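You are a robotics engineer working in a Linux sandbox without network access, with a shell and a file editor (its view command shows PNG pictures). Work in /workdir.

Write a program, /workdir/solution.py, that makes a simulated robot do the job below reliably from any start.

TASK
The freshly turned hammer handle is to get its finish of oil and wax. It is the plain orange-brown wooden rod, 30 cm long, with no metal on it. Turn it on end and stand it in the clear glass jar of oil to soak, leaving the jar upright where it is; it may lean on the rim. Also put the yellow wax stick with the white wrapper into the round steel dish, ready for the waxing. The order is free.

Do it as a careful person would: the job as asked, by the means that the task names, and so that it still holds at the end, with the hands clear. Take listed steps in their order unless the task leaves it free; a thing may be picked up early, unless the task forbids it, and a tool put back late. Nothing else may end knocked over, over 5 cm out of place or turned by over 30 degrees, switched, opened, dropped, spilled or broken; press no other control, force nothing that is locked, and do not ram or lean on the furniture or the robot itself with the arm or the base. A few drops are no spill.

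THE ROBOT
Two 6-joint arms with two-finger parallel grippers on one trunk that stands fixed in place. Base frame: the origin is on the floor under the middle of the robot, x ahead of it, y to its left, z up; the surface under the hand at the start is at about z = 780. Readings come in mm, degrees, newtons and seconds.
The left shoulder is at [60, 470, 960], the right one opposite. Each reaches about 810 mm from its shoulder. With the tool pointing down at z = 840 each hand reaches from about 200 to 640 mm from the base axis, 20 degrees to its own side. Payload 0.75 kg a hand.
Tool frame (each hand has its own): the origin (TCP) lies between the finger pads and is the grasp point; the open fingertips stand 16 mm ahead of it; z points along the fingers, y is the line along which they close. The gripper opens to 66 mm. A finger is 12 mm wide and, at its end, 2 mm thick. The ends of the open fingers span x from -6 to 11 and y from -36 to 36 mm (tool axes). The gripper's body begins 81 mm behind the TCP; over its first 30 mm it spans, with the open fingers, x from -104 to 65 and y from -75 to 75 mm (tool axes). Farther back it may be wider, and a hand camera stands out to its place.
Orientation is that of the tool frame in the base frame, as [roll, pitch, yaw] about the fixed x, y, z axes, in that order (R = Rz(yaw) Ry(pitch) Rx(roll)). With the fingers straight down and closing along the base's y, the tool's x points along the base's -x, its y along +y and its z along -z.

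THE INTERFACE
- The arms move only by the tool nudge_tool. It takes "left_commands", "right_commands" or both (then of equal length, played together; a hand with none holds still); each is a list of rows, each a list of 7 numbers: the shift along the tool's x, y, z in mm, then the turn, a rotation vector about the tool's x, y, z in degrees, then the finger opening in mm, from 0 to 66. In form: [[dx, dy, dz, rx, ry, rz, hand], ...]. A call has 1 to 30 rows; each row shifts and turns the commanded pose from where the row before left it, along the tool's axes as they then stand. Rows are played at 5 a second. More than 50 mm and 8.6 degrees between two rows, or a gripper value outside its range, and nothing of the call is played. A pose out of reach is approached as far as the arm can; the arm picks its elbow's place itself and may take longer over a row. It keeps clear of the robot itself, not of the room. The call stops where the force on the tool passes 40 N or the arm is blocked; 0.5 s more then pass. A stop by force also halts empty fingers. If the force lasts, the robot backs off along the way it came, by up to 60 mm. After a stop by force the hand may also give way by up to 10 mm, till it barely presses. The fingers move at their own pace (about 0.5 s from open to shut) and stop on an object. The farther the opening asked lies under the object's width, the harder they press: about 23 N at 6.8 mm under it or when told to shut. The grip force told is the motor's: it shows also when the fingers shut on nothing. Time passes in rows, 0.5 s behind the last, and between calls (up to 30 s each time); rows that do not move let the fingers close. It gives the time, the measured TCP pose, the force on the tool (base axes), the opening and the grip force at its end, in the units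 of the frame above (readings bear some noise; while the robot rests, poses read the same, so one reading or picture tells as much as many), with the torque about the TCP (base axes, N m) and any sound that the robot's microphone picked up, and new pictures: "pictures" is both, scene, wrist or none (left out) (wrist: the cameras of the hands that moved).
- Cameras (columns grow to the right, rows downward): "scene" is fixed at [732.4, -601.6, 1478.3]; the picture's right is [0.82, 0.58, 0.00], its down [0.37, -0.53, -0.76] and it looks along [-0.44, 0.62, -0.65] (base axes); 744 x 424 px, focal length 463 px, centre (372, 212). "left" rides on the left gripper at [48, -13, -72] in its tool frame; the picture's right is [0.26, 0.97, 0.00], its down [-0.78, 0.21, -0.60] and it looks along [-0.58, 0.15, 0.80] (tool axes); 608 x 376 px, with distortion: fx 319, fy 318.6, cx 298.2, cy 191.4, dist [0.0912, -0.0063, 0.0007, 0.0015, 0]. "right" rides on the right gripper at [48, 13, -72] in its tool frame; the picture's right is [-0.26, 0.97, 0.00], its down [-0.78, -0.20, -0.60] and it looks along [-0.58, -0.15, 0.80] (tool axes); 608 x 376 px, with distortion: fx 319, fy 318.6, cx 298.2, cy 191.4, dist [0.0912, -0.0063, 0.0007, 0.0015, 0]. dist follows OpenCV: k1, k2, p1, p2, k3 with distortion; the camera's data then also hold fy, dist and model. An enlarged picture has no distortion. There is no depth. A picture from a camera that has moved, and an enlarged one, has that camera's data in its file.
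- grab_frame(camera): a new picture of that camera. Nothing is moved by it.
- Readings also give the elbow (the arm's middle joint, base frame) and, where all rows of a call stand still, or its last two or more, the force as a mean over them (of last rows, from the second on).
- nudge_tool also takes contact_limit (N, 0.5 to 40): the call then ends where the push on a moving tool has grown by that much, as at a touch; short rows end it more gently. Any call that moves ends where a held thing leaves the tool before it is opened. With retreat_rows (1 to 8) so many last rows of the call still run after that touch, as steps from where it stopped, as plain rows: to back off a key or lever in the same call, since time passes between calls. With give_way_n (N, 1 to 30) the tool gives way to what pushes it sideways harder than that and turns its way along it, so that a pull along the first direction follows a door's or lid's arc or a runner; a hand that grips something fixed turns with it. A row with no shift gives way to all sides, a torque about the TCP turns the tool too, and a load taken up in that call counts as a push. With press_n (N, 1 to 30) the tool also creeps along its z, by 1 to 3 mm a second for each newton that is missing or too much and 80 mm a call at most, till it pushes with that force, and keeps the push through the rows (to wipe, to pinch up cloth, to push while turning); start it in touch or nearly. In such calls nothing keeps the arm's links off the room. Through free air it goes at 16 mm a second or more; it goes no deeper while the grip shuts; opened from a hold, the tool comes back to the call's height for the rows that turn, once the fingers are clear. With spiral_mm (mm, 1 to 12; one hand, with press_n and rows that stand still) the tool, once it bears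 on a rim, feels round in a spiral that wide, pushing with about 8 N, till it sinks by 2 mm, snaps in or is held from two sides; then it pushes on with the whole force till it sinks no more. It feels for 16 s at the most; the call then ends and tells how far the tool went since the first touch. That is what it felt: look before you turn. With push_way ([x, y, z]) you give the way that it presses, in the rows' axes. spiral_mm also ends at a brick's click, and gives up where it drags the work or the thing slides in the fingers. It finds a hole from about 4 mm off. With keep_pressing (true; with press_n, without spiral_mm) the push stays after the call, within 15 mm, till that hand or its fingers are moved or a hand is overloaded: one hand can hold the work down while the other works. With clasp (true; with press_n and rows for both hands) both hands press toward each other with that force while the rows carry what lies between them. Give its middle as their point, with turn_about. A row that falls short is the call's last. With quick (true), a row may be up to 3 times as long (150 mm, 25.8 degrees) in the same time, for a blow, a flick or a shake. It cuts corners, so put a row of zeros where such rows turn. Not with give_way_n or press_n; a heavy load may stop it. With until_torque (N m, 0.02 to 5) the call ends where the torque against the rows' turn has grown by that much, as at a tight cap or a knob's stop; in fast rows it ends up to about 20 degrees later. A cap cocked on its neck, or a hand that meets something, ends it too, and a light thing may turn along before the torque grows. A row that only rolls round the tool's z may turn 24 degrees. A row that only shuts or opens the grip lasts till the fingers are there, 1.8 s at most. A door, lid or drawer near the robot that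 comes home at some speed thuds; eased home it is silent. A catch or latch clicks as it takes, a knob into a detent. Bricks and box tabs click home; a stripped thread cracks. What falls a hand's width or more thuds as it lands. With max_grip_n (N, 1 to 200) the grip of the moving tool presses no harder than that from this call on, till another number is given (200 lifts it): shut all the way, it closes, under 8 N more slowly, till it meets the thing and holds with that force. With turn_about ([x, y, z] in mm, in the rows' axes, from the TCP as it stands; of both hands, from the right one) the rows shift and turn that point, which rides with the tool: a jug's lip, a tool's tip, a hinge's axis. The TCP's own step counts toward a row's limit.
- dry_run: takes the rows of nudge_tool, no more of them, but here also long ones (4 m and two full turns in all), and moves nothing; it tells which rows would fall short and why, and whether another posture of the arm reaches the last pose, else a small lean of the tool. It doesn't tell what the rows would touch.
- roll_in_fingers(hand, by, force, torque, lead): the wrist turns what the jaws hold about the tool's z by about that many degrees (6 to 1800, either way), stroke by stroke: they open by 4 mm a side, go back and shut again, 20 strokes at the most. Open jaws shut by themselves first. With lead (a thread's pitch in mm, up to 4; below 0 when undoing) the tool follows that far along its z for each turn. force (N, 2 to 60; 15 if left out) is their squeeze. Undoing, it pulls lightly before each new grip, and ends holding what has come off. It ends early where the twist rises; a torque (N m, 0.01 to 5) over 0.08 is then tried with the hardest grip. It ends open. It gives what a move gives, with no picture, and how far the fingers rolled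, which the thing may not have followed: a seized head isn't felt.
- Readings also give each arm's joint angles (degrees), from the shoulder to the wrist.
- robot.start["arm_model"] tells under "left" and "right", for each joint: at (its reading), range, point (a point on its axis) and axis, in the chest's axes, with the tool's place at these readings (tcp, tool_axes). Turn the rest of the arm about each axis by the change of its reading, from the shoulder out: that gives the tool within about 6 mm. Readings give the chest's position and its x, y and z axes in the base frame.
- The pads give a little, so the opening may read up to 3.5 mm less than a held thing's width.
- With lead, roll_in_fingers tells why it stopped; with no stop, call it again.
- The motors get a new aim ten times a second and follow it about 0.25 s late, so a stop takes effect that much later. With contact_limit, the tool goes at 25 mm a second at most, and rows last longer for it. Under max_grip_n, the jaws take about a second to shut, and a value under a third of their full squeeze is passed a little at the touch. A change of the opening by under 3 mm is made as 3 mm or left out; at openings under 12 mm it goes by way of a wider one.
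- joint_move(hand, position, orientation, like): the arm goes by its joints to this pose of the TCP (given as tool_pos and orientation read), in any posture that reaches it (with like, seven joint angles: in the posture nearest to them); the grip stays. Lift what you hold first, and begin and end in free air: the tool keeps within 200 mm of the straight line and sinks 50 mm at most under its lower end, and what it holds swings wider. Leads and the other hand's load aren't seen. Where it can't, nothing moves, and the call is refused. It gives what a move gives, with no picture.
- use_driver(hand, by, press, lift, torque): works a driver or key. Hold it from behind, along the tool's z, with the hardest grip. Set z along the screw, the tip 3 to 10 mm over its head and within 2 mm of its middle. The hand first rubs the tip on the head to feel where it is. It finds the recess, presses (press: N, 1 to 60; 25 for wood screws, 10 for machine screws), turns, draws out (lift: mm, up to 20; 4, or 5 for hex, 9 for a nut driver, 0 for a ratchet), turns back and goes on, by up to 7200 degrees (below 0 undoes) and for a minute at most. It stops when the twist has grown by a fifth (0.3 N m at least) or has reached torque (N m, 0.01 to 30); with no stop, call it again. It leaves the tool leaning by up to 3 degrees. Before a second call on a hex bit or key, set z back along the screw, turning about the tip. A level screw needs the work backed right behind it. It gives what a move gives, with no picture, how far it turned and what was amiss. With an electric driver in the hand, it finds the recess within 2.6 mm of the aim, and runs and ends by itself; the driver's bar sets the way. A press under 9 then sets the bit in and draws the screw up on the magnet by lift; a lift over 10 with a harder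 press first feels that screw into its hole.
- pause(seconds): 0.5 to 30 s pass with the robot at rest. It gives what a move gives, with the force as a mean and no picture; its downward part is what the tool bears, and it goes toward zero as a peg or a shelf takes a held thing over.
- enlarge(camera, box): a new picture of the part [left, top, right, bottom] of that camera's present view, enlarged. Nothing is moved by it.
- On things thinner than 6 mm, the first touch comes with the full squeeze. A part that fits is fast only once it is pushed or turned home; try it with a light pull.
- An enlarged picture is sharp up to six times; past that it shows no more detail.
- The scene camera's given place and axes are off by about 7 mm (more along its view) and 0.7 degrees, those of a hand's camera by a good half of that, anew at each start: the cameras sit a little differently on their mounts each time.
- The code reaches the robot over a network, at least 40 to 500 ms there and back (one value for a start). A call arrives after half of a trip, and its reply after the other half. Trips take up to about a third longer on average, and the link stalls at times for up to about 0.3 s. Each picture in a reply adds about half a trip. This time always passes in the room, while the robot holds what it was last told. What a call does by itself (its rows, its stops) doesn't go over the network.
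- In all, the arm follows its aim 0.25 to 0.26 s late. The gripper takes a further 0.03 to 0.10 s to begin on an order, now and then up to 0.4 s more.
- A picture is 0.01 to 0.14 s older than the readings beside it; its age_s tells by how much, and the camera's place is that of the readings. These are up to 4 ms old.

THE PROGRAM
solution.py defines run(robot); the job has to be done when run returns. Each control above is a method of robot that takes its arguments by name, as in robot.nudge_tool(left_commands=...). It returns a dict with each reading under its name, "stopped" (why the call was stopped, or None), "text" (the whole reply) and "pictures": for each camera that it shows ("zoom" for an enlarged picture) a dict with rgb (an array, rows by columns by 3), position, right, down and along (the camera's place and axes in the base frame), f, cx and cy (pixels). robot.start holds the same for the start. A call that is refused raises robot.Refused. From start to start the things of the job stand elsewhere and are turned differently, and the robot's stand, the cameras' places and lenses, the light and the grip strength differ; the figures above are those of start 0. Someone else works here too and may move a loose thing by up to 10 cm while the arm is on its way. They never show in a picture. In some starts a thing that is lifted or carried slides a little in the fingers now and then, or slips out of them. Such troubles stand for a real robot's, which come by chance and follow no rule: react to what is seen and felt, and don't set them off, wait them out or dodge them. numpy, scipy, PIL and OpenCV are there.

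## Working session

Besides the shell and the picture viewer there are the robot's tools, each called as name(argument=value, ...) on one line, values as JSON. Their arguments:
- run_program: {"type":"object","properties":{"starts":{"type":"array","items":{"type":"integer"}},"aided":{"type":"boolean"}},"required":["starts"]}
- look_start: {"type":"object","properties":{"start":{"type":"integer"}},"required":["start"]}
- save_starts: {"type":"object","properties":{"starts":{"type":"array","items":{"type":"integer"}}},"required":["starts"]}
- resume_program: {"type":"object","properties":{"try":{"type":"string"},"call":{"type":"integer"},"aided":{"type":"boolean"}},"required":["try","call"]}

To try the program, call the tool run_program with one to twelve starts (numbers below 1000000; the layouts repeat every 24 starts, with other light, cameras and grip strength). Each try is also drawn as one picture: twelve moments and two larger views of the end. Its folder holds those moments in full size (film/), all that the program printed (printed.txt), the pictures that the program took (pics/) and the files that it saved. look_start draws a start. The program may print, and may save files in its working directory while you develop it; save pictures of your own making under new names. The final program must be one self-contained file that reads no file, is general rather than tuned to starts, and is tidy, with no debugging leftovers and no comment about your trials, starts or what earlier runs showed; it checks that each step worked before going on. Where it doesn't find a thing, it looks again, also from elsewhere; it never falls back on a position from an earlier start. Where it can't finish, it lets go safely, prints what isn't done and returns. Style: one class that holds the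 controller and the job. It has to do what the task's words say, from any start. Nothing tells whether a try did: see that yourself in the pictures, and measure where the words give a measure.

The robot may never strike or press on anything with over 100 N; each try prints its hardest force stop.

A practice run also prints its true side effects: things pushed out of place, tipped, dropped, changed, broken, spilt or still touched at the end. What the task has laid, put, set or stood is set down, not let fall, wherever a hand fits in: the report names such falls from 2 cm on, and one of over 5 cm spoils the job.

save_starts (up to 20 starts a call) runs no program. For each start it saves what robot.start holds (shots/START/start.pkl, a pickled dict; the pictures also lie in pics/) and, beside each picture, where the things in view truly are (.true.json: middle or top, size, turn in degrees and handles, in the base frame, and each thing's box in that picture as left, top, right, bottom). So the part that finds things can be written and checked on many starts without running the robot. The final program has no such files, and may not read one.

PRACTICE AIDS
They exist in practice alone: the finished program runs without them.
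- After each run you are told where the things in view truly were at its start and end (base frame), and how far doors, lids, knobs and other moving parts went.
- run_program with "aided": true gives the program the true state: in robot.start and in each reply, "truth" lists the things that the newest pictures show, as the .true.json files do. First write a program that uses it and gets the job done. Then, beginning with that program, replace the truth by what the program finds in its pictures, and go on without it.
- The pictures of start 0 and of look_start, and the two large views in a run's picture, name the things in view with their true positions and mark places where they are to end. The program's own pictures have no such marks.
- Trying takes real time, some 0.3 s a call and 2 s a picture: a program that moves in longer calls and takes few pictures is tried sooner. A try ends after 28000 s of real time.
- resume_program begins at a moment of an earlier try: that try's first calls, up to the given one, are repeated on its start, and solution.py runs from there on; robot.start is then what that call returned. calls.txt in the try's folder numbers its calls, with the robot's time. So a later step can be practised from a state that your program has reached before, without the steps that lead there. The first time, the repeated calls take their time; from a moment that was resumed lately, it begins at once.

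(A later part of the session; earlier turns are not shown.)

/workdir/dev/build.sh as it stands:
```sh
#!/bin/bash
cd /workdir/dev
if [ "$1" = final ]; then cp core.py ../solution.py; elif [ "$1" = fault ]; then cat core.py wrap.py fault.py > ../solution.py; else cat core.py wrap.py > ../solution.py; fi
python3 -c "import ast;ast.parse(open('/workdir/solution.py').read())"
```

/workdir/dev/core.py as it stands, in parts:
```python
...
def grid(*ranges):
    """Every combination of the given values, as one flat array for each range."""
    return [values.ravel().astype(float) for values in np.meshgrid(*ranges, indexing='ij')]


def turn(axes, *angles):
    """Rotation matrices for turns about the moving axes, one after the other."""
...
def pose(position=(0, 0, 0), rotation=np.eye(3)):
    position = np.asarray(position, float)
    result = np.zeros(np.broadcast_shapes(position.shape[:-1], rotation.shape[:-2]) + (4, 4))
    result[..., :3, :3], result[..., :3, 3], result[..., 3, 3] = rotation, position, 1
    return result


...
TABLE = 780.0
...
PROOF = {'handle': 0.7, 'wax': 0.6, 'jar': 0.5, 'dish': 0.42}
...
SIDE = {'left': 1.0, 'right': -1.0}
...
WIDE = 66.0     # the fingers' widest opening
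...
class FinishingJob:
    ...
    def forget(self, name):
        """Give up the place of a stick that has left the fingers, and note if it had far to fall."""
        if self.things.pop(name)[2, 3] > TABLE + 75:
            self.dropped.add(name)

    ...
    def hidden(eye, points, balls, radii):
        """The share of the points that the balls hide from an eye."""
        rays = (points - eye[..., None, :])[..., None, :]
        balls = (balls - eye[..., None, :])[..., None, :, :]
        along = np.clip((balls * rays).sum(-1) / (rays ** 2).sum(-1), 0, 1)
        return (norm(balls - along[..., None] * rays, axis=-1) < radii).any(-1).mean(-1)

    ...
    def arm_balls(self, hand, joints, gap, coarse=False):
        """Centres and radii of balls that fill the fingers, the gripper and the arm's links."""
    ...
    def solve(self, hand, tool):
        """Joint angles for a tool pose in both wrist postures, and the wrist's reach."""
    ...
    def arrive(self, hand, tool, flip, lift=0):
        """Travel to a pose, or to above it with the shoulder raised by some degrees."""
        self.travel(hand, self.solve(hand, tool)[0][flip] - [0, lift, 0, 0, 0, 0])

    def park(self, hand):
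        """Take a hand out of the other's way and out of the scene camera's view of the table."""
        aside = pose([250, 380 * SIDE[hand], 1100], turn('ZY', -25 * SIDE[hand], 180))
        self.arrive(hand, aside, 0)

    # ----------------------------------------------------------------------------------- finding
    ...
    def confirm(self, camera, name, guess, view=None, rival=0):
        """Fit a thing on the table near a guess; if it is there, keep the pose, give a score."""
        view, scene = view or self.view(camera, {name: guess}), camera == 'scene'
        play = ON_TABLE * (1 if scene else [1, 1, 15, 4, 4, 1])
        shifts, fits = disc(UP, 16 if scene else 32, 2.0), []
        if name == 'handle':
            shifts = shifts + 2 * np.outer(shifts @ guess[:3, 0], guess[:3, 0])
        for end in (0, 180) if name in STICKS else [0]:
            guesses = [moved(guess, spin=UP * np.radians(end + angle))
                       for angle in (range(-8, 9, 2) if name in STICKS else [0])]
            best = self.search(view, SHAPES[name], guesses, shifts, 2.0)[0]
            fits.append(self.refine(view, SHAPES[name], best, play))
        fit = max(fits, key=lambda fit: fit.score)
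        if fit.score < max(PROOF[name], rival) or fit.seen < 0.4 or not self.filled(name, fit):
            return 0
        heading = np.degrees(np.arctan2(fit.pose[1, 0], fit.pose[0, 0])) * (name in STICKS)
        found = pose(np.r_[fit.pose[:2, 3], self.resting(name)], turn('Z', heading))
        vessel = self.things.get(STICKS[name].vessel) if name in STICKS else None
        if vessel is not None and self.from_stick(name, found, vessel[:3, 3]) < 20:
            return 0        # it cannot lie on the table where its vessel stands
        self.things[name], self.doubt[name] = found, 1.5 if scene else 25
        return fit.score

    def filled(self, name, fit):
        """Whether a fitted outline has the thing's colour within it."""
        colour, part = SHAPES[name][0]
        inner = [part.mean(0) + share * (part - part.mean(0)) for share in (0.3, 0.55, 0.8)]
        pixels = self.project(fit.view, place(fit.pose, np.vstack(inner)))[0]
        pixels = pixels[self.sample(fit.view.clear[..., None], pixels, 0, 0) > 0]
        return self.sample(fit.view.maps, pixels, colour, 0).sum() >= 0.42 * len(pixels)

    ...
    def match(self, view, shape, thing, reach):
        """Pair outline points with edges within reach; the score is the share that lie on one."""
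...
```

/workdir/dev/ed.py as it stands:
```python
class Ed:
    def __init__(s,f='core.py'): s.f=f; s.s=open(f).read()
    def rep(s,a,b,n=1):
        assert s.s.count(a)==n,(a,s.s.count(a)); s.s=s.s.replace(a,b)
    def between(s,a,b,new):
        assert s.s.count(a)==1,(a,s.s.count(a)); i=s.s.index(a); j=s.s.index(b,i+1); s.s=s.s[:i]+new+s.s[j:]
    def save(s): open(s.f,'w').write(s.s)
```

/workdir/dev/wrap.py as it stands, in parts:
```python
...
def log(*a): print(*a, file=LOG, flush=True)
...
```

```bash
cd /workdir/runs && sed -n '/^PUT/,/^GRASP handle/p' 038_start343/log.txt | cut -c1-200 | grep -v '^      at' | sed -n '1,44p'; grep -B6 -A6 'stopped:' 038_start345/log.txt | cut -c1-200 | head -16
```

```text
PUT
[11] #31 refresh() -> False: s:d 0.76/1.00 s:j 0.65/0.97 s:h 0.99/0.80 s:h 0.76/0.84
   #31 fingers l 66.0 -> 66.0 0.1
   #32 swing l [ 75.3 -15.9 145.1 -55.2  37.   94.9] -> [-0.1 -2.4 -0.1  0.3  0.2 -0.1] at [241.7 219.2 937.8] gap 66.0 t 33.4
[12] #34 look({'dish': 18}, ['scene', 'left'], False) -> True: s:d 0.84/1.00 l:d 0.96/1.00 l:d 0.32/1.00 l:d 0.25/0.83
      bias l [19.4  9.3 -1.4] [-2.2  1.6  1.2] r [20.   6.6 -2.9] [ 1.5 -3.3 -2.2]
      held [ 9.2  0.  10.2] axis [-98.5   0.  -17.4] rel [ 126.3 -297.4   70.1] dir [-37.  -92.9  -0.4]
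   #35 swing r [ 36.9  24.1  90.3 -16.   73.2 152.2] -> [-0.1  0.6 -0.3  0.4 -0.3 -0.1] at [ 454.  -247.7  888.1] gap 24.1 t 36.0
   #36 swing r [ 58.2  52.3  49.7  20.2  32.5 153.4] -> [-0.3 -1.4  0.3 -0.   1.1 -0.3] at [423.8 157.4 909.6] gap 24.1 t 37.6
[13] #39 look({'wax': 60, 'dish': 18}, ['scene', 'left', 'right'], False) -> True: s:w 0.41/0.59 s:d 0.81/0.63 l:w 0.59/0.72 l:d 0.96/1.00 r:w 0.52/0.36 r:d 0.25/0.14 r:d 0.08/0.08 r:d 0.08/0.14
      bias l [20.5 11.2 -2.1] [-2.2  1.7  2.5] r [13.3  0.3 -5.6] [ 4.  -1.4 -2.1]
      held [13.   0.   7.6] axis [-99.3  -0.  -12.1] rel [ -3.4   0.6 131.8] dir [-18.8 -74.6 -63.9]
      berth [-19.8 -74.  -64.3] cost [5.7 5.7]
   #40 push r [  4.3   4.6 -61.3] [-0.1 -1.4 -2. ] got [  5.7   7.3 -54.2] [ 1.2 -1.9 -2.3] F [3.2 3.3 5.2] gap 24.1 z 852.7
   #41 push r [-1.7 -3.5  0. ] [-0.  0.  0.] got [ -3.4  -5.  -13.6] [-0.9  0.5 -0.1] F [ 8.4 12.2 -0.1] gap 24.1 z 839.1
[14] #44 look({'wax': 24, 'dish': 18}, ['scene', 'left', 'right'], False) -> True: s:w 0.87/0.48 s:d 0.83/0.70 l:w 0.76/0.76 l:d 0.92/0.66 r:w 0.65/0.36 r:d 0.54/0.34
      bias l [17.  10.5 -4.7] [-1.6  0.4 -0.1] r [10.7  4.   1.2] [ 0.5 -1.3 -3.3]
      held [10.4  0.  12.3] axis [-98.2  -0.  -19.1] rel [-2.9  8.7 66.3] dir [-20.7 -78.  -59.1]
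      berth [-27.3 -75.  -60.2] cost [4.7 4.7]
SET DOWN
   #45 push r [ -0.   -0.  -14.9] [0. 0. 0.] got [ 0.7  1.1 -2. ] [ 0.7 -0.6  0. ] F [-0.8 -2.5  5. ] gap 24.1 z 843.9
   #46 push r [ -0.   -0.  -12.9] [0. 0. 0.] got [ -0.1   0.2 -13.4] [0.  0.1 0.1] F [-0.2 -0.4  4.3] gap 24.1 z 830.5
   #47 push r [-0. -0. -7.] [0. 0. 0.] got [ 0.6  0.4 -4.3] [ 0.3 -0.1 -0.1] F [-1.5 -3.2  6.1] gap 24.1 z 826.2
   #48 push r [-0. -0. -7.] [0. 0. 0.] got [ 0.6  1.3 -0.4] [ 0.7 -0.2 -0.2] F [1.1 0.9 8.5] gap 24.1 z 825.8
   #49 push r [ 0.   0.  13.3] [0. 0. 0.] got [-0.8 -0.7 -0.9] [-0.4  0.4 -0.3] F [ 7.3 10.   0.1] gap 24.1 z 824.9
   #50 fingers r 44 -> 44.0 0.1
   #51 push r [ 0.  0. 70.] [0. 0. 0.] got [-3.4 -5.2 38.7] [-3.2  1.2  0.5] F [ 3.8  4.8 -8.1] gap 44.2 z 864.1
   #52 push r [ 3.4  5.2 31.3] [ 3.2 -1.2 -0.5] got [ 3.9  7.  29.7] [ 2.8 -1.  -0.5] F [-0.8 -1.  -7.9] gap 44.2 z 893.8
   #53 swing l [ 28.6 -29.7 109.3   1.6  99.9   3.8] -> [-0.  -1.3  0.9 -0.1 -0.4  0.1] at [ 246.2  382.2 1099.5] gap 66.0 t 59.4
   #54 swing r [ 25.  -29.  109.9   0.5 100.4   3.4] -> [ 0.5 -1.  -0.1 -0.1 -0.3  0.6] at [ 248.1 -379.5 1104.3] gap 44.2 t 62.2
[15] #56 in_vessel('scene', 'wax', 0) -> True: s:w 0.53/1.00 s:w 0.53/1.00 s:w 0.58/1.00
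[16] #58 find('jar', None) -> None: s:j 0.68/1.00
[17] #60 find('handle', None) -> None: s:h 0.99/1.00 s:h 0.68/1.00 s:h 0.29/1.00 s:h 0.22/1.00
GRASP handle right at -15 tilt 0 lean 0 x-1.0 flip 0 0.2s
PUT
[21] #77 refresh() -> False: s:d 0.68/1.00 s:j 0.68/1.00
   #77 fingers l 66.0 -> 66.0 0.0
   #78 swing l [ 34.5  13.7  99.8  30.2  33.6 -43.8] -> [-0.1 -1.9  0.5 -0.8  0.9  0.6] at [464.2 137.3 979.9] gap 66.0 t 87.1
[22] #80 look({'jar': 18}, ['scene', 'left'], False) -> True: s:j 0.70/1.00 l:j 0.73/1.00 l:j 0.52/0.59 l:j 0.54/1.00
      bias l [18.3  0.7  3.4] [ 0.2 -0.5 -1.2] r [19.7  1.8 -1.2] [ 3.2  0.7 -2.6]
      held [-15.2   0.    3. ] axis [-100.    -0.     0.4] rel [-168.3 -198.3   73.5] dir [ -2.8 100.   -0.1]
   #81 swing r [ 45.3  14.8  77.1 -48.8  49.9 -61. ] -> [-0.1  0.6  1.   0.4  0.4  0.3] at [ 554.1 -153.3 1104.7] gap 24.2 t 90.2
   #82 swing r [  53.1   34.5   71.4 -106.7   43.5  -64.2] -> [-0.1 -1.4  0.4  1.   0.3 -0.5] at [ 578.4  -27.2 1099.7] gap 24.2 t 92.2
[23] #84 look({'handle': 60, 'jar': 18}, ['scene', 'left'], False) -> True: s:h 0.95/0.65 s:j 0.71/0.90 l:h 0.84/0.51 l:j 0.72/1.00
   #110 swing r [ 28.   17.5  77.6  26.6  59.2 -49.2] -> [ 0.2 -2.1  0.8 -0.8  0.5  0.6] at [ 491.  -159.7 1046. ] gap 65.3 t 128.6
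[29] #112 look({'jar': 18}, ['scene', 'right'], False) -> True: s:j 0.81/1.00 r:j 0.80/1.00 r:j 0.45/1.00 r:j 0.34/1.00
      bias l [  3.  -10.1   5.9] [ 0.4 -2.9 -3.8] r [ -1.6 -20.8  -1.9] [ 1.1 -1.7 -3.5]
      held [ 3.3 -0.   7.7] axis [ 93.8  -0.  -34.5] rel [-210.3 -202.6   73.4] dir [49.8 86.7  1.7]
   refused joint_move it found no way there; nothing moved
   #112 swing l [ 43.7  24.9  73.7 -74.9  36.3 -99.1] -> [ 10.1  31.3 -33.2  86.   30.1  24.5] at [412.1 -76.6 861.1] gap 23.8 t 128.6
   #113 stopped: stopped (left hand): the force on the tool passed its limit at 40 N (the readings are from
SETBACK RuntimeError('the left arm was stopped: stopped (left hand): the force on the tool passed its limit at 40 N (the readings are from after the stop); the commanded pose is now the measured one')
PUT
[30] #115 refresh() -> False: s:j 0.79/1.00
   #115 fingers r 66.0 -> 65.3 0.0
   #116 swing r [ 28.8  21.5  72.1  27.5  62.7 -47.7] -> [-0.1 -2.   0.8 -0.5 -0.1 -0.1] at [ 494.5 -160.4 1046.9] gap 65.3 t 133.4
[31] #118 look({'jar': 18}, ['scene', 'right'], False) -> True: s:j 0.80/1.00 r:j 0.77/0.97 r:j 0.42/0.98 r:j 0.36/1.00
      bias l [  3.  -10.1   5.9] [ 0.4 -2.9 -3.8] r [ -1.4 -25.3  -4.3] [ 0.9 -2.1 -3.9]
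```

```bash
cd /workdir/dev && python3 - <<'E'
import re,glob
P={'h':.7,'w':.6,'j':.5,'d':.42}; n=0
for f in sorted(glob.glob('/workdir/runs/0[23]*/log.txt')):
    for l in open(f):
        m=re.match(r'\[(\d+)\] #\d+ (find|refresh)(\(.*?\)) ->',l)
        if not m: continue
        for c,t,s,se in re.findall(r'([slr]):([hwjd]) ([\d.]+)/([\d.]+)',l):
            s,se=float(s),float(se)
            if s>=P[t] and .4<=se<.7:
                n+=1
                if s*(se/.7)**.5<P[t]: print(f.split('/')[-2],m[1],m[2],m[3][:10],c,t,s,se, '|',' '.join(x for x in re.findall(r'[slr]:'+t+r' [\d.]+/[\d.]+',l))[:100])
print(n)
E
```

```text
021_start205 8 refresh () s h 0.72 0.61 | s:h 0.89/0.64 s:h 0.72/0.61
021_start210 11 refresh () s h 0.76 0.59 | s:h 0.97/0.68 s:h 0.76/0.59
021_start212 16 refresh () s h 0.74 0.62 | s:h 0.96/0.71 s:h 0.74/0.62
022_start214 8 find ('handle', s h 0.72 0.65 | s:h 0.95/0.66 s:h 0.69/0.66 s:h 0.95/0.66 s:h 0.69/0.65 s:h 0.72/0.65 s:h 0.94/0.66 s:h 0.93/0.66 s:
022_start214 8 find ('handle', s h 0.72 0.65 | s:h 0.95/0.66 s:h 0.69/0.66 s:h 0.95/0.66 s:h 0.69/0.65 s:h 0.72/0.65 s:h 0.94/0.66 s:h 0.93/0.66 s:
022_start214 9 refresh () s h 0.72 0.65 | s:h 0.95/0.66 s:h 0.69/0.66 s:h 0.95/0.66 s:h 0.69/0.65 s:h 0.72/0.65 s:h 0.94/0.66 s:h 0.93/0.66 s:
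022_start214 9 refresh () s h 0.72 0.65 | s:h 0.95/0.66 s:h 0.69/0.66 s:h 0.95/0.66 s:h 0.69/0.65 s:h 0.72/0.65 s:h 0.94/0.66 s:h 0.93/0.66 s:
022_start221 11 refresh () s h 0.72 0.6 | s:h 0.95/0.68 s:h 0.72/0.60
023_start213 25 refresh () s h 0.74 0.58 | s:h 1.00/0.71 s:h 0.74/0.58
023_start232 11 refresh () s h 0.72 0.6 | s:h 0.96/0.71 s:h 0.72/0.60
024_start118 11 refresh () s h 0.72 0.62 | s:h 0.98/0.73 s:h 0.72/0.62
025_start128 11 refresh () s h 0.71 0.65 | s:h 0.99/0.76 s:h 0.71/0.65
029_start133 29 refresh () s h 0.7 0.64 | s:h 0.98/0.64 s:h 0.70/0.64
034_start154 21 find ('dish', N s d 0.46 0.55 | s:d 0.45/0.21 s:d 0.36/0.23 s:d 0.46/0.55 s:d 0.43/0.21 s:d 0.19/0.76
036_start325 18 find ('handle', l h 0.73 0.64 | s:h 0.40/1.00 s:h 0.30/1.00 s:h 0.41/1.00 s:h 0.37/1.00 s:h 0.40/1.00 s:h 0.44/1.00 s:h 0.38/1.00 s:
036_start325 34 find ('handle', l h 0.72 0.62 | s:h 0.19/1.00 s:h 0.23/1.00 s:h 0.39/1.00 s:h 0.37/1.00 s:h 0.42/1.00 s:h 0.44/1.00 s:h 0.37/1.00 s:
037_start340 11 refresh () s h 0.71 0.58 | s:h 0.97/0.65 s:h 0.71/0.58
038_start341 25 find ('dish', N s d 0.44 0.42 | s:d 0.00/0.00 s:d 0.38/0.43 s:d 0.35/0.32 s:d 0.22/0.19 s:d 0.21/0.41 s:d 0.00/0.00 s:d 0.44/0.42 s:
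038_start347 11 refresh () s h 0.73 0.63 | s:h 0.93/0.73 s:h 0.73/0.63
182
```

```bash
cd /workdir/runs && sed -n '/^\[19\]/,/^\[27\]/p' 034_start154/log.txt | cut -c1-220 | grep -v push | head -40; grep -c . 034_start154/log.txt; grep -h "^      at" 034_start154/log.txt | head -8
```

```text
[19] #70 refresh() -> False: s:j 0.82/0.93 s:h 0.99/1.00 s:h 0.64/1.00
   #71 fingers r 66.0 -> 65.8 0.1
   #72 swing r [ 32.3  22.1  80.2  37.9  71.4 -87.4] -> [-0.2 -1.9  0.7 -0.7  0.4  0.3] at [ 435.5 -104.7 1001.4] gap 65.8 t 82.5
[20] #74 look({'dish': 18}, ['scene', 'right'], False) -> False: s:d 0.29/0.12 r:d 0.13/0.56 r:d 0.18/0.07 r:d 0.19/0.38
      bias l [25.4 19.7 -3.7] [-5.1 -1.2 -0.4] r [25.   9.5 -1.7] [-0.3 -0.   1.3]
      held [ 1.9 -0.   7.4] axis [-98.2   0.   19. ] rel [  49.8 -128.3   71.8] dir [87.  49.2 -2.9]
[21] #80 find('dish', None) -> None: s:d 0.45/0.21 s:d 0.36/0.23 s:d 0.46/0.55 s:d 0.43/0.21 s:d 0.19/0.76
      at [365.8 111.5 780. ] [100.   0.   0.] False
SETBACK RuntimeError('the dish was moved')
PUT
[22] #83 refresh() -> False: s:j 0.81/0.93 s:h 0.98/0.89 s:h 0.70/0.89
   #83 fingers r 66.0 -> 65.8 0.1
   #84 swing r [77.3 18.5 65.3 -9.8 74.5 43.8] -> [-0.2  0.4  0.5  0.3  0.2 -0.4] at [ 232.6   41.6 1066.1] gap 65.8 t 88.3
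   #85 swing r [ 94.   40.   61.8 -37.9  76.1  89.5] -> [-0.2 -1.9  0.6  0.7 -0.1 -0.6] at [165.2  92.5 942.7] gap 65.8 t 89.7
[23] #87 look({'dish': 18}, ['scene', 'right'], False) -> True: s:d 0.02/0.21 r:d 0.51/0.80 r:d 0.30/0.71 r:d 0.18/0.93
      bias l [25.4 19.7 -3.7] [-5.1 -1.2 -0.4] r [  9.  -22.9 -11.1] [ 6.8 -2.3  7.9]
      held [ 1.9 -0.   7.4] axis [-98.2   0.   19. ] rel [ 63.9 -30.8  74.7] dir [87.1 49.1 -2.8]
   #88 swing l [50.6 28.1 83.6  7.9 58.9 89.6] -> [ 0.1  0.8 -0.5 -0.4  0.5 -0.3] at [388.2  84.1 881.8] gap 24.0 t 91.8
   #89 swing l [44.9 20.3 96.9 27.6 53.6 90.7] -> [ 0.2  0.3 -0.1 -0.5  0.  -0.2] at [363.2 107.5 896. ] gap 24.0 t 93.0
[24] #92 look({'wax': 60, 'dish': 18}, ['scene', 'right', 'left'], False) -> False: s:w 0.64/0.62 s:d 0.12/0.84
      bias l [25.4 19.7 -3.7] [-5.1 -1.2 -0.4] r [  9.  -22.9 -11.1] [ 6.8 -2.3  7.9]
      held [ 1.9 -0.   7.4] axis [-98.2   0.   19. ] rel [ -5.2  -8.7 109.8] dir [ 42.9  71.4 -55.3]
   #94 swing r [ 25.8 -25.3 105.2   6.8 102.7  -5.8] -> [ 0.4 -0.9 -0.2 -0.4 -0.2  0.5] at [ 248.3 -380.4 1104.4] gap 65.8 t 97.3
   #95 swing l [ 13.8  14.6 105.4  31.9  66.5  96.1] -> [ 0.2  0.3 -0.2 -0.2 -0.4 -0.4] at [436.9 303.2 905.5] gap 24.0 t 99.4
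   #96 swing l [ 9.9 18.3 94.8 26.  57.7 93.2] -> [ 0.1 -1.9  1.   0.4  0.2 -0.1] at [525.9 335.5 933.8] gap 24.0 t 100.3
[25] #99 find('dish', None) -> None: s:d 0.08/1.00 s:d 0.80/1.00
      at [379.6 210.6 780. ] [100.   0.   0.] False
[26] #101 look({'wax': 60}, ['scene', 'left'], False) -> True: s:w 0.24/0.48 l:w 0.88/0.39
      bias l [25.7 19.9 -3. ] [-5.8 -1.2 -1.1] r [  9.  -22.9 -11.1] [ 6.8 -2.3  7.9]
      held [ 1.3 -0.   9. ] axis [-98.3   0.   18.6] rel [147.  120.3 146.8] dir [ -7.6  82.3 -56.3]
SETBACK RuntimeError('the wax or the dish was not where expected')
PUT
[27] #104 refresh() -> False: s:d 0.81/1.00 s:j 0.83/1.00 s:h 0.98/1.00 s:h 0.66/1.00
254
      at [379.5 210.6 780. ] [100.   0.   0.] False
      at [598.6 -54.9 791. ] [41.2 91.1  0. ] False
      at [515.6 199.5 780. ] [100.   0.   0.] False
      at [ 413.8 -152.4  796.3] [ -1.2 100.    0. ] False
      at [379.4 210.7 780. ] [100.   0.   0.] False
      at [427.6  83.8 791. ] [87.3 48.8  0. ] False
      at [515.6 199.5 780. ] [100.   0.   0.] False
      at [ 413.6 -152.3  796.3] [ -1.2 100.    0. ] False
```

```bash
cd /workdir/dev && cat > e13.py <<'E'
from ed import Ed
e=Ed('core.py')
e.rep('"""Give up the place of a stick that has left the fingers, and note if it had far to fall."""','"""Give up the place of a stick that has left the fingers; note if it had far to fall."""')
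e.rep("""        aside = pose([250, 380 * SIDE[hand], 1100], turn('ZY', -25 * SIDE[hand], 180))
        self.arrive(hand, aside, 0)
""","""        spots = np.array([[250, 380, 1100], [190, 280, 1100], [130, 280, 1100]])
        tools = pose(spots * [1, SIDE[hand], 1], turn('ZY', -25 * SIDE[hand], 180))
        balls, radii = self.arm_balls(hand, self.solve(hand, tools)[0][0], WIDE)
        table = np.transpose(grid(range(260, 680, 30), range(-420, 300, 30), [TABLE]))
        hides = self.hidden(self.lens['scene'].pose[:3, 3], table, balls, radii + 15)
        self.arrive(hand, tools[hides.argmin()], 0)
""")
e.rep("""        if fit.score < max(PROOF[name], rival) or fit.seen < 0.4 or not self.filled(name, fit):
            return 0
""","""        proof = PROOF[name] / np.sqrt(np.clip(fit.seen / 0.7, 0.1, 1))      # more if partly hidden
        if fit.score < max(proof, rival) or fit.seen < 0.4 or not self.filled(name, fit):
            return 0
""")
e.save()
E
python3 e13.py; awk 'length>100' core.py; ./build.sh
```

```text
(no output)
```

run_program(starts=[341,247,350,351,352,353,354,355,356,357,358,359])

```text
start 341: the program ran to its end; ended at 192 s after 150 calls; force stops 0; side effects: none; picture: runs/039_start341/film.png
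truly, at the start (base frame, mm): hammer handle middle [393.0, -170.0, 796.0], turned 0.0 degrees; jar of finishing oil middle [539.0, 87.0, 835.0], turned -160.0 degrees; wax stick middle [543.0, -73.0, 791.0], turned -80.0 degrees; steel oil dish middle [450.0, 222.0, 803.0], turned 72.0 degrees; centre punch middle [517.0, -228.0, 786.0], turned -86.0 degrees; caliper leg middle [596.0, -211.0, 784.0], turned to 0.0 degrees (shut 0.0, open 45.0); outside calipers middle [645.0, -236.0, 781.0], turned -90.0 degrees
truly, at the end (base frame, mm): hammer handle middle [538.0, 82.0, 934.0], turned 73.0 degrees; jar of finishing oil middle [539.0, 87.0, 835.0], turned -160.0 degrees; wax stick middle [456.0, 232.0, 818.0], turned -101.0 degrees; steel oil dish middle [450.0, 222.0, 803.0], turned 72.0 degrees
truly, parts that move: caliper leg turns from 0 (shut) to 45 (open) degrees: 0 at the start, 0 to 0 on the way, 0 at the end; left bench drawer slides from 0 (shut) to 340 (open) mm: 0 at the start, 0 to 0 on the way, 0 at the end; banjo lock lever turns from 0 (shut) to 50 (open) degrees: -0 at the start, -0 to -0 on the way, -0 at the end; tool rest lock lever turns from 0 (shut) to 90 (open) degrees: 0 at the start, 0 to 0 on the way, 0 at the end
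Done: the wax is in the dish.
Done: the handle is in the jar.

start 247: the program ran to its end; ended at 142 s after 107 calls; force stops 0; side effects: none; picture: runs/039_start247/film.png
truly, at the start (base frame, mm): hammer handle middle [393.0, -220.0, 796.0], turned 0.0 degrees; jar of finishing oil middle [568.0, -20.0, 835.0], turned 154.0 degrees; wax stick middle [531.0, -134.0, 791.0], turned -112.0 degrees; steel oil dish middle [408.0, 165.0, 803.0], turned 173.0 degrees; centre punch middle [517.0, -278.0, 786.0], turned -86.0 degrees
truly, at the end (base frame, mm): hammer handle middle [564.0, -24.0, 934.0], turned 40.0 degrees; jar of finishing oil middle [568.0, -20.0, 835.0], turned 154.0 degrees; wax stick middle [406.0, 172.0, 816.0], turned -102.0 degrees; steel oil dish middle [408.0, 165.0, 803.0], turned 173.0 degrees
truly, parts that move: caliper leg turns from 0 (shut) to 45 (open) degrees: 0 at the start, 0 to 0 on the way, 0 at the end; left bench drawer slides from 0 (shut) to 340 (open) mm: 0 at the start, 0 to 0 on the way, 0 at the end; banjo lock lever turns from 0 (shut) to 50 (open) degrees: -0 at the start, -0 to -0 on the way, -0 at the end; tool rest lock lever turns from 0 (shut) to 90 (open) degrees: 0 at the start, 0 to 0 on the way, 0 at the end
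Done: the wax is in the dish.
Done: the handle is in the jar.

start 350: the program ran to its end; ended at 137 s after 114 calls; force stops 0; side effects: none; picture: runs/039_start350/film.png
truly, at the start (base frame, mm): hammer handle middle [393.0, -170.0, 796.0], turned 0.0 degrees; jar of finishing oil middle [537.0, 80.0, 835.0], turned -165.0 degrees; wax stick middle [491.0, -49.0, 791.0], turned -39.0 degrees; steel oil dish middle [479.0, 226.0, 803.0], turned 65.0 degrees; centre punch middle [517.0, -228.0, 786.0], turned -86.0 degrees; caliper leg middle [596.0, -212.0, 784.0], turned to 0.0 degrees (shut 0.0, open 45.0)
truly, at the end (base frame, mm): hammer handle middle [506.0, 68.0, 927.0], turned 44.0 degrees; jar of finishing oil middle [537.0, 80.0, 835.0], turned -165.0 degrees; wax stick middle [478.0, 225.0, 816.0], turned 1.0 degrees; steel oil dish middle [483.0, 225.0, 803.0], turned 67.0 degrees; coarse sanding block middle [530.0, -440.0, 795.0], turned -94.0 degrees; centre punch middle [517.0, -228.0, 786.0], turned -86.0 degrees
truly, parts that move: caliper leg turns from 0 (shut) to 45 (open) degrees: 0 at the start, 0 to 0 on the way, 0 at the end
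Done: the wax is in the dish.
Done: the handle is in the jar.

start 351: the program ran to its end; ended at 133 s after 111 calls; force stops 2, the hardest at 40 N; side effects: none; picture: runs/039_start351/film.png
truly, at the start (base frame, mm): hammer handle middle [393.0, -120.0, 796.0], turned 0.0 degrees; jar of finishing oil middle [536.0, 225.0, 835.0], turned 14.0 degrees; wax stick middle [484.0, 3.0, 791.0], turned -75.0 degrees; steel oil dish middle [306.0, 159.0, 803.0], turned -14.0 degrees; centre punch middle [517.0, -178.0, 786.0], turned -86.0 degrees; caliper leg middle [596.0, -162.0, 784.0], turned to 0.0 degrees (shut 0.0, open 45.0)
truly, at the end (base frame, mm): hammer handle middle [535.0, 228.0, 934.0], turned 41.0 degrees; jar of finishing oil middle [536.0, 225.0, 835.0], turned 14.0 degrees; wax stick middle [309.0, 168.0, 817.0], turned -88.0 degrees; steel oil dish middle [306.0, 159.0, 803.0], turned -14.0 degrees; coarse sanding block middle [530.0, -390.0, 795.0], turned -94.0 degrees
truly, parts that move: caliper leg turns from 0 (shut) to 45 (open) degrees: 0 at the start, 0 to 0 on the way, 0 at the end; left bench drawer slides from 0 (shut) to 340 (open) mm: 0 at the start, 0 to 0 on the way, 0 at the end
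Done: the wax is in the dish.
Done: the handle is in the jar.

start 352: the program ran to its end; ended at 184 s after 122 calls; force stops 0; side effects: none; picture: runs/039_start352/film.png
truly, at the start (base frame, mm): hammer handle middle [393.0, -220.0, 796.0], turned 0.0 degrees; jar of finishing oil middle [517.0, 138.0, 835.0], turned -140.0 degrees; wax stick middle [537.0, -172.0, 791.0], turned 5.0 degrees; steel oil dish middle [360.0, 65.0, 803.0], turned 108.0 degrees; centre punch middle [517.0, -278.0, 786.0], turned -86.0 degrees
truly, at the end (base frame, mm): hammer handle middle [516.0, 134.0, 934.0], turned 75.0 degrees; jar of finishing oil middle [517.0, 138.0, 835.0], turned -140.0 degrees; wax stick middle [364.0, 74.0, 817.0], turned -109.0 degrees; steel oil dish middle [360.0, 65.0, 803.0], turned 108.0 degrees; coarse sanding block middle [530.0, -490.0, 795.0], turned -94.0 degrees; centre punch middle [517.0, -278.0, 786.0], turned -86.0 degrees
truly, parts that move: caliper leg turns from 0 (shut) to 45 (open) degrees: 0 at the start, 0 to 0 on the way, 0 at the end; banjo lock lever turns from 0 (shut) to 50 (open) degrees: -0 at the start, -0 to -0 on the way, -0 at the end; tool rest lock lever turns from 0 (shut) to 90 (open) degrees: 0 at the start, 0 to 0 on the way, 0 at the end
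Done: the wax is in the dish.
Done: the handle is in the jar.

start 353: the program ran to its end; ended at 143 s after 118 calls; force stops 0; side effects: none; picture: runs/039_start353/film.png
truly, at the start (base frame, mm): hammer handle middle [393.0, -170.0, 796.0], turned 0.0 degrees; jar of finishing oil middle [622.0, 52.0, 835.0], turned 178.0 degrees; wax stick middle [519.0, -89.0, 791.0], turned 167.0 degrees; steel oil dish middle [412.0, 168.0, 803.0], turned 94.0 degrees; centre punch middle [517.0, -228.0, 786.0], turned -86.0 degrees; caliper leg middle [596.0, -212.0, 784.0], turned to 0.0 degrees (shut 0.0, open 45.0)
truly, at the end (base frame, mm): hammer handle middle [622.0, 84.0, 929.0], turned 72.0 degrees; jar of finishing oil middle [622.0, 52.0, 835.0], turned 178.0 degrees; wax stick middle [415.0, 172.0, 816.0], turned -102.0 degrees; steel oil dish middle [412.0, 168.0, 803.0], turned 94.0 degrees; coarse sanding block middle [530.0, -440.0, 795.0], turned -94.0 degrees
truly, parts that move: caliper leg turns from 0 (shut) to 45 (open) degrees: 0 at the start, 0 to 0 on the way, 0 at the end; banjo lock lever turns from 0 (shut) to 50 (open) degrees: -0 at the start, -0 to -0 on the way, -0 at the end; tool rest lock lever turns from 0 (shut) to 90 (open) degrees: 0 at the start, 0 to 0 on the way, 0 at the end; tool rest turns from -25 (shut) to 25 (open) degrees: 0 at the start, 0 to 0 on the way, 0 at the end; tool rest post slides from -24 (shut) to 25 (open) mm: -0 at the start, -0 to -0 on the way, -0 at the end
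Done: the wax is in the dish.
Done: the handle is in the jar.

start 354: the program ran to its end; ended at 238 s after 158 calls; force stops 0; side effects: none; picture: runs/039_start354/film.png
truly, at the start (base frame, mm): hammer handle middle [393.0, -120.0, 796.0], turned 0.0 degrees; jar of finishing oil middle [584.0, 78.0, 835.0], turned 26.0 degrees; wax stick middle [506.0, -69.0, 791.0], turned 29.0 degrees; steel oil dish middle [457.0, 219.0, 803.0], turned 103.0 degrees; centre punch middle [517.0, -178.0, 786.0], turned -86.0 degrees; caliper leg middle [596.0, -162.0, 784.0], turned to 0.0 degrees (shut 0.0, open 45.0)
truly, at the end (base frame, mm): hammer handle middle [584.0, 74.0, 934.0], turned 54.0 degrees; jar of finishing oil middle [584.0, 78.0, 835.0], turned 26.0 degrees; wax stick middle [452.0, 213.0, 817.0], turned 53.0 degrees; steel oil dish middle [456.0, 219.0, 803.0], turned 103.0 degrees; coarse sanding block middle [530.0, -390.0, 795.0], turned -94.0 degrees
truly, parts that move: caliper leg turns from 0 (shut) to 45 (open) degrees: 0 at the start, 0 to 0 on the way, 0 at the end; banjo lock lever turns from 0 (shut) to 50 (open) degrees: -0 at the start, -0 to -0 on the way, -0 at the end
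Done: the wax is in the dish.
Done: the handle is in the jar.

start 355: the program ran to its end; ended at 151 s after 120 calls; force stops 0; side effects: none; picture: runs/039_start355/film.png
truly, at the start (base frame, mm): hammer handle middle [393.0, -120.0, 796.0], turned 0.0 degrees; jar of finishing oil middle [524.0, 106.0, 835.0], turned -173.0 degrees; wax stick middle [528.0, 23.0, 791.0], turned -14.0 degrees; steel oil dish middle [338.0, 211.0, 803.0], turned -70.0 degrees; centre punch middle [517.0, -178.0, 786.0], turned -86.0 degrees; caliper leg middle [596.0, -162.0, 784.0], turned to 0.0 degrees (shut 0.0, open 45.0)
truly, at the end (base frame, mm): hammer handle middle [522.0, 104.0, 934.0], turned 73.0 degrees; jar of finishing oil middle [524.0, 106.0, 835.0], turned -173.0 degrees; wax stick middle [331.0, 212.0, 816.0], turned 0.0 degrees; steel oil dish middle [336.0, 212.0, 803.0], turned -69.0 degrees; coarse sanding block middle [530.0, -390.0, 795.0], turned -94.0 degrees
truly, parts that move: caliper leg turns from 0 (shut) to 45 (open) degrees: 0 at the start, 0 to 0 on the way, 0 at the end
Done: the wax is in the dish.
Done: the handle is in the jar.

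start 356: the program ran to its end; ended at 212 s after 160 calls; force stops 0; side effects: none; picture: runs/039_start356/film.png
truly, at the start (base frame, mm): hammer handle middle [393.0, -120.0, 796.0], turned 0.0 degrees; jar of finishing oil middle [593.0, 148.0, 835.0], turned -46.0 degrees; wax stick middle [573.0, -20.0, 791.0], turned 66.0 degrees; steel oil dish middle [366.0, 170.0, 803.0], turned 110.0 degrees; centre punch middle [517.0, -178.0, 786.0], turned -86.0 degrees; caliper leg middle [596.0, -162.0, 784.0], turned to 0.0 degrees (shut 0.0, open 45.0)
truly, at the end (base frame, mm): hammer handle middle [599.0, 145.0, 934.0], turned -4.0 degrees; jar of finishing oil middle [593.0, 148.0, 835.0], turned -46.0 degrees; wax stick middle [369.0, 171.0, 816.0], turned 73.0 degrees; steel oil dish middle [367.0, 167.0, 803.0], turned 111.0 degrees; coarse sanding block middle [530.0, -390.0, 795.0], turned -94.0 degrees
truly, parts that move: caliper leg turns from 0 (shut) to 45 (open) degrees: 0 at the start, 0 to 0 on the way, 0 at the end
Done: the wax is in the dish.
Done: the handle is in the jar.

start 357: the program ran to its end; ended at 178 s after 111 calls; force stops 0; side effects: none; picture: runs/039_start357/film.png
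truly, at the start (base frame, mm): hammer handle middle [393.0, -170.0, 796.0], turned 0.0 degrees; jar of finishing oil middle [615.0, 16.0, 835.0], turned -159.0 degrees; wax stick middle [517.0, -11.0, 791.0], turned -118.0 degrees; steel oil dish middle [333.0, 189.0, 803.0], turned -2.0 degrees; centre punch middle [517.0, -228.0, 786.0], turned -86.0 degrees; caliper leg middle [596.0, -211.0, 784.0], turned to 0.0 degrees (shut 0.0, open 45.0); outside calipers middle [645.0, -236.0, 781.0], turned -90.0 degrees
truly, at the end (base frame, mm): hammer handle middle [615.0, 13.0, 934.0], turned 58.0 degrees; jar of finishing oil middle [615.0, 16.0, 835.0], turned -159.0 degrees; wax stick middle [333.0, 194.0, 816.0], turned -91.0 degrees; steel oil dish middle [333.0, 189.0, 803.0], turned -2.0 degrees; coarse sanding block middle [530.0, -440.0, 795.0], turned -94.0 degrees
truly, parts that move: caliper leg turns from 0 (shut) to 45 (open) degrees: 0 at the start, 0 to 0 on the way, 0 at the end; tool rest lock lever turns from 0 (shut) to 90 (open) degrees: 0 at the start, 0 to 0 on the way, 0 at the end; banjo lock lever turns from 0 (shut) to 50 (open) degrees: -0 at the start, -0 to -0 on the way, -0 at the end; tool rest post slides from -24 (shut) to 25 (open) mm: -0 at the start, -0 to -0 on the way, -0 at the end; tool rest turns from -25 (shut) to 25 (open) degrees: 0 at the start, 0 to 0 on the way, 0 at the end
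Done: the wax is in the dish.
Done: the handle is in the jar.

start 358: the program ran to its end; ended at 153 s after 109 calls; force stops 0; side effects: none; picture: runs/039_start358/film.png
truly, at the start (base frame, mm): hammer handle middle [393.0, -220.0, 796.0], turned 0.0 degrees; jar of finishing oil middle [498.0, 91.0, 835.0], turned -80.0 degrees; wax stick middle [525.0, -147.0, 791.0], turned -171.0 degrees; steel oil dish middle [356.0, 60.0, 803.0], turned -129.0 degrees; centre punch middle [517.0, -278.0, 786.0], turned -86.0 degrees
truly, at the end (base frame, mm): hammer handle middle [500.0, 86.0, 934.0], turned 51.0 degrees; jar of finishing oil middle [498.0, 91.0, 835.0], turned -80.0 degrees; wax stick middle [364.0, 61.0, 817.0], turned -165.0 degrees; steel oil dish middle [356.0, 60.0, 803.0], turned -129.0 degrees; centre punch middle [517.0, -278.0, 786.0], turned -86.0 degrees; coarse sanding block middle [530.0, -490.0, 795.0], turned -94.0 degrees
truly, parts that move: caliper leg turns from 0 (shut) to 45 (open) degrees: 0 at the start, 0 to 0 on the way, 0 at the end; left bench drawer slides from 0 (shut) to 340 (open) mm: 0 at the start, 0 to 0 on the way, 0 at the end
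Done: the wax is in the dish.
Done: the handle is in the jar.

start 359: the program ran to its end; ended at 151 s after 122 calls; force stops 0; side effects: none; picture: runs/039_start359/film.png
truly, at the start (base frame, mm): hammer handle middle [393.0, -220.0, 796.0], turned 0.0 degrees; jar of finishing oil middle [604.0, 17.0, 835.0], turned -55.0 degrees; wax stick middle [519.0, -95.0, 791.0], turned -35.0 degrees; steel oil dish middle [298.0, 174.0, 803.0], turned 31.0 degrees; centre punch middle [517.0, -278.0, 786.0], turned -86.0 degrees; caliper leg middle [596.0, -261.0, 784.0], turned to 0.0 degrees (shut 0.0, open 45.0)
truly, at the end (base frame, mm): hammer handle middle [602.0, 15.0, 934.0], turned 45.0 degrees; jar of finishing oil middle [604.0, 17.0, 835.0], turned -55.0 degrees; wax stick middle [298.0, 172.0, 816.0], turned -88.0 degrees; steel oil dish middle [298.0, 167.0, 803.0], turned 29.0 degrees; coarse sanding block middle [530.0, -490.0, 795.0], turned -94.0 degrees; centre punch middle [517.0, -278.0, 786.0], turned -86.0 degrees
truly, parts that move: caliper leg turns from 0 (shut) to 45 (open) degrees: 0 at the start, 0 to 0 on the way, 0 at the end; tool rest lock lever turns from 0 (shut) to 90 (open) degrees: 0 at the start, 0 to 0 on the way, 0 at the end; banjo lock lever turns from 0 (shut) to 50 (open) degrees: -0 at the start, -0 to -0 on the way, -0 at the end; tool rest turns from -25 (shut) to 25 (open) degrees: 0 at the start, 0 to 0 on the way, 0 at the end; tool rest post slides from -24 (shut) to 25 (open) mm: -0 at the start, -0 to -0 on the way, -0 at the end
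Done: the wax is in the dish.
Done: the handle is in the jar.
```

```bash
cd /workdir; ls runs | tail -15; awk 'length>100' dev/core.py | head; wc -l dev/core.py; cat dev/build.sh
```

```text
038_start347
038_start348
038_start349
039_start247
039_start341
039_start350
039_start351
039_start352
039_start353
039_start354
039_start355
039_start356
039_start357
039_start358
039_start359
1490 dev/core.py
#!/bin/bash
cd /workdir/dev
if [ "$1" = final ]; then cp core.py ../solution.py; elif [ "$1" = fault ]; then cat core.py wrap.py fault.py > ../solution.py; else cat core.py wrap.py > ../solution.py; fi
python3 -c "import ast;ast.parse(open('/workdir/solution.py').read())"
```

```bash
cd /workdir/runs/039_start351 && ls && grep -n -B6 -A4 -i stopped log.txt | cut -c1-220 | head -80
```

```text
calls.txt
d00_0.jpg
d01_0.jpg
d02_0.jpg
d03_0.jpg
d03_1.jpg
d04_0.jpg
d05_0.jpg
d05_1.jpg
d06_0.jpg
d07_0.jpg
d08_0.jpg
d08_1.jpg
d08_2.jpg
d09_0.jpg
d10_0.jpg
d11_0.jpg
d12_0.jpg
d12_1.jpg
d13_0.jpg
d13_1.jpg
d13_2.jpg
d13_3.jpg
d13_4.jpg
d13_5.jpg
d14_0.jpg
d14_1.jpg
d14_2.jpg
d14_3.jpg
d14_4.jpg
d14_5.jpg
d15_0.jpg
d16_0.jpg
d17_0.jpg
d17_1.jpg
d18_0.jpg
d18_1.jpg
d18_2.jpg
d19_0.jpg
d20_0.jpg
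d21_0.jpg
d21_1.jpg
d22_0.jpg
d22_1.jpg
d23_0.jpg
d23_1.jpg
d23_2.jpg
d23_3.jpg
d24_0.jpg
d24_1.jpg
d24_2.jpg
d24_3.jpg
d25_0.jpg
d25_1.jpg
d25_2.jpg
d25_3.jpg
d26_0.jpg
d27_0.jpg
film
film.png
log.txt
pics
printed.txt
records.pkl
solution.py
75-[20] #69 look({'handle': 17.5}, ['left'], True) -> True: l:h 0.83/0.77 l:d 0.00/0.00 l:j 0.00/0.00
76-      bias l [18.1  7.2  4.7] [ 1.3 -2.1 -1.5] r [15.   0.1 -4.1] [-1.2  3.2 -2.1]
77-   #70 push l [  7.1  -8.3 -30.8] [-0. -0.  0.] got [  5.3  -9.4 -28.7] [ 0.1 -0.1 -0.2] F [-17.3  29.    3.2] gap 57.8 z 809.9
78-   #71 push l [ 1.8  1.1 -2.1] [-0. -0.  0.] got [1.7 0.9 0. ] [-0.  -0.1  0. ] F [-4.3  8.   5.3] gap 57.8 z 809.9
79-   #72 fingers l 0 -> 23.2 33.2
80-   #73 push l [-11.6  -0.1  52. ] [-0.5 -0.2  0.7] got [-11.7   5.3  18.3] [2.2 1.1 0.7] F [ 12.1 -21.4  -8.1] gap 23.2 z 827.9
81:   #74 stopped: stopped in row 2 (left hand): the force on the tool passed its limit at 40 N (the readings
82-   #74 push l [ 0.1 -5.4 33.7] [-2.7 -1.3  0. ] got [ 0.1 -0.3  7.1] [-0.3 -0.2 -0.1] F [-0.4  0.6  0.9] gap 23.2 z 835.0
83:   #75 stopped: stopped in row 3 (left hand): the force on the tool passed its limit at 40 N (the readings
84-   #75 push l [ 0.  -5.1 26.6] [-2.4 -1.2  0.1] got [-2.  -0.9 -2.4] [-0.3 -0.1  0. ] F [-0.4 -0.9  0.6] gap 23.2 z 832.6
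85-   #76 push l [ 2.  -4.2 29. ] [-2.1 -1.1  0.1] got [0.2 0.1 2.4] [ 0.2 -0.  -0. ] F [ -1.8   3.1 -10.5] gap 23.2 z 835.0
86-PUT
87-[21] #78 refresh() -> False: s:d 0.64/1.00 s:j 0.78/1.00
```

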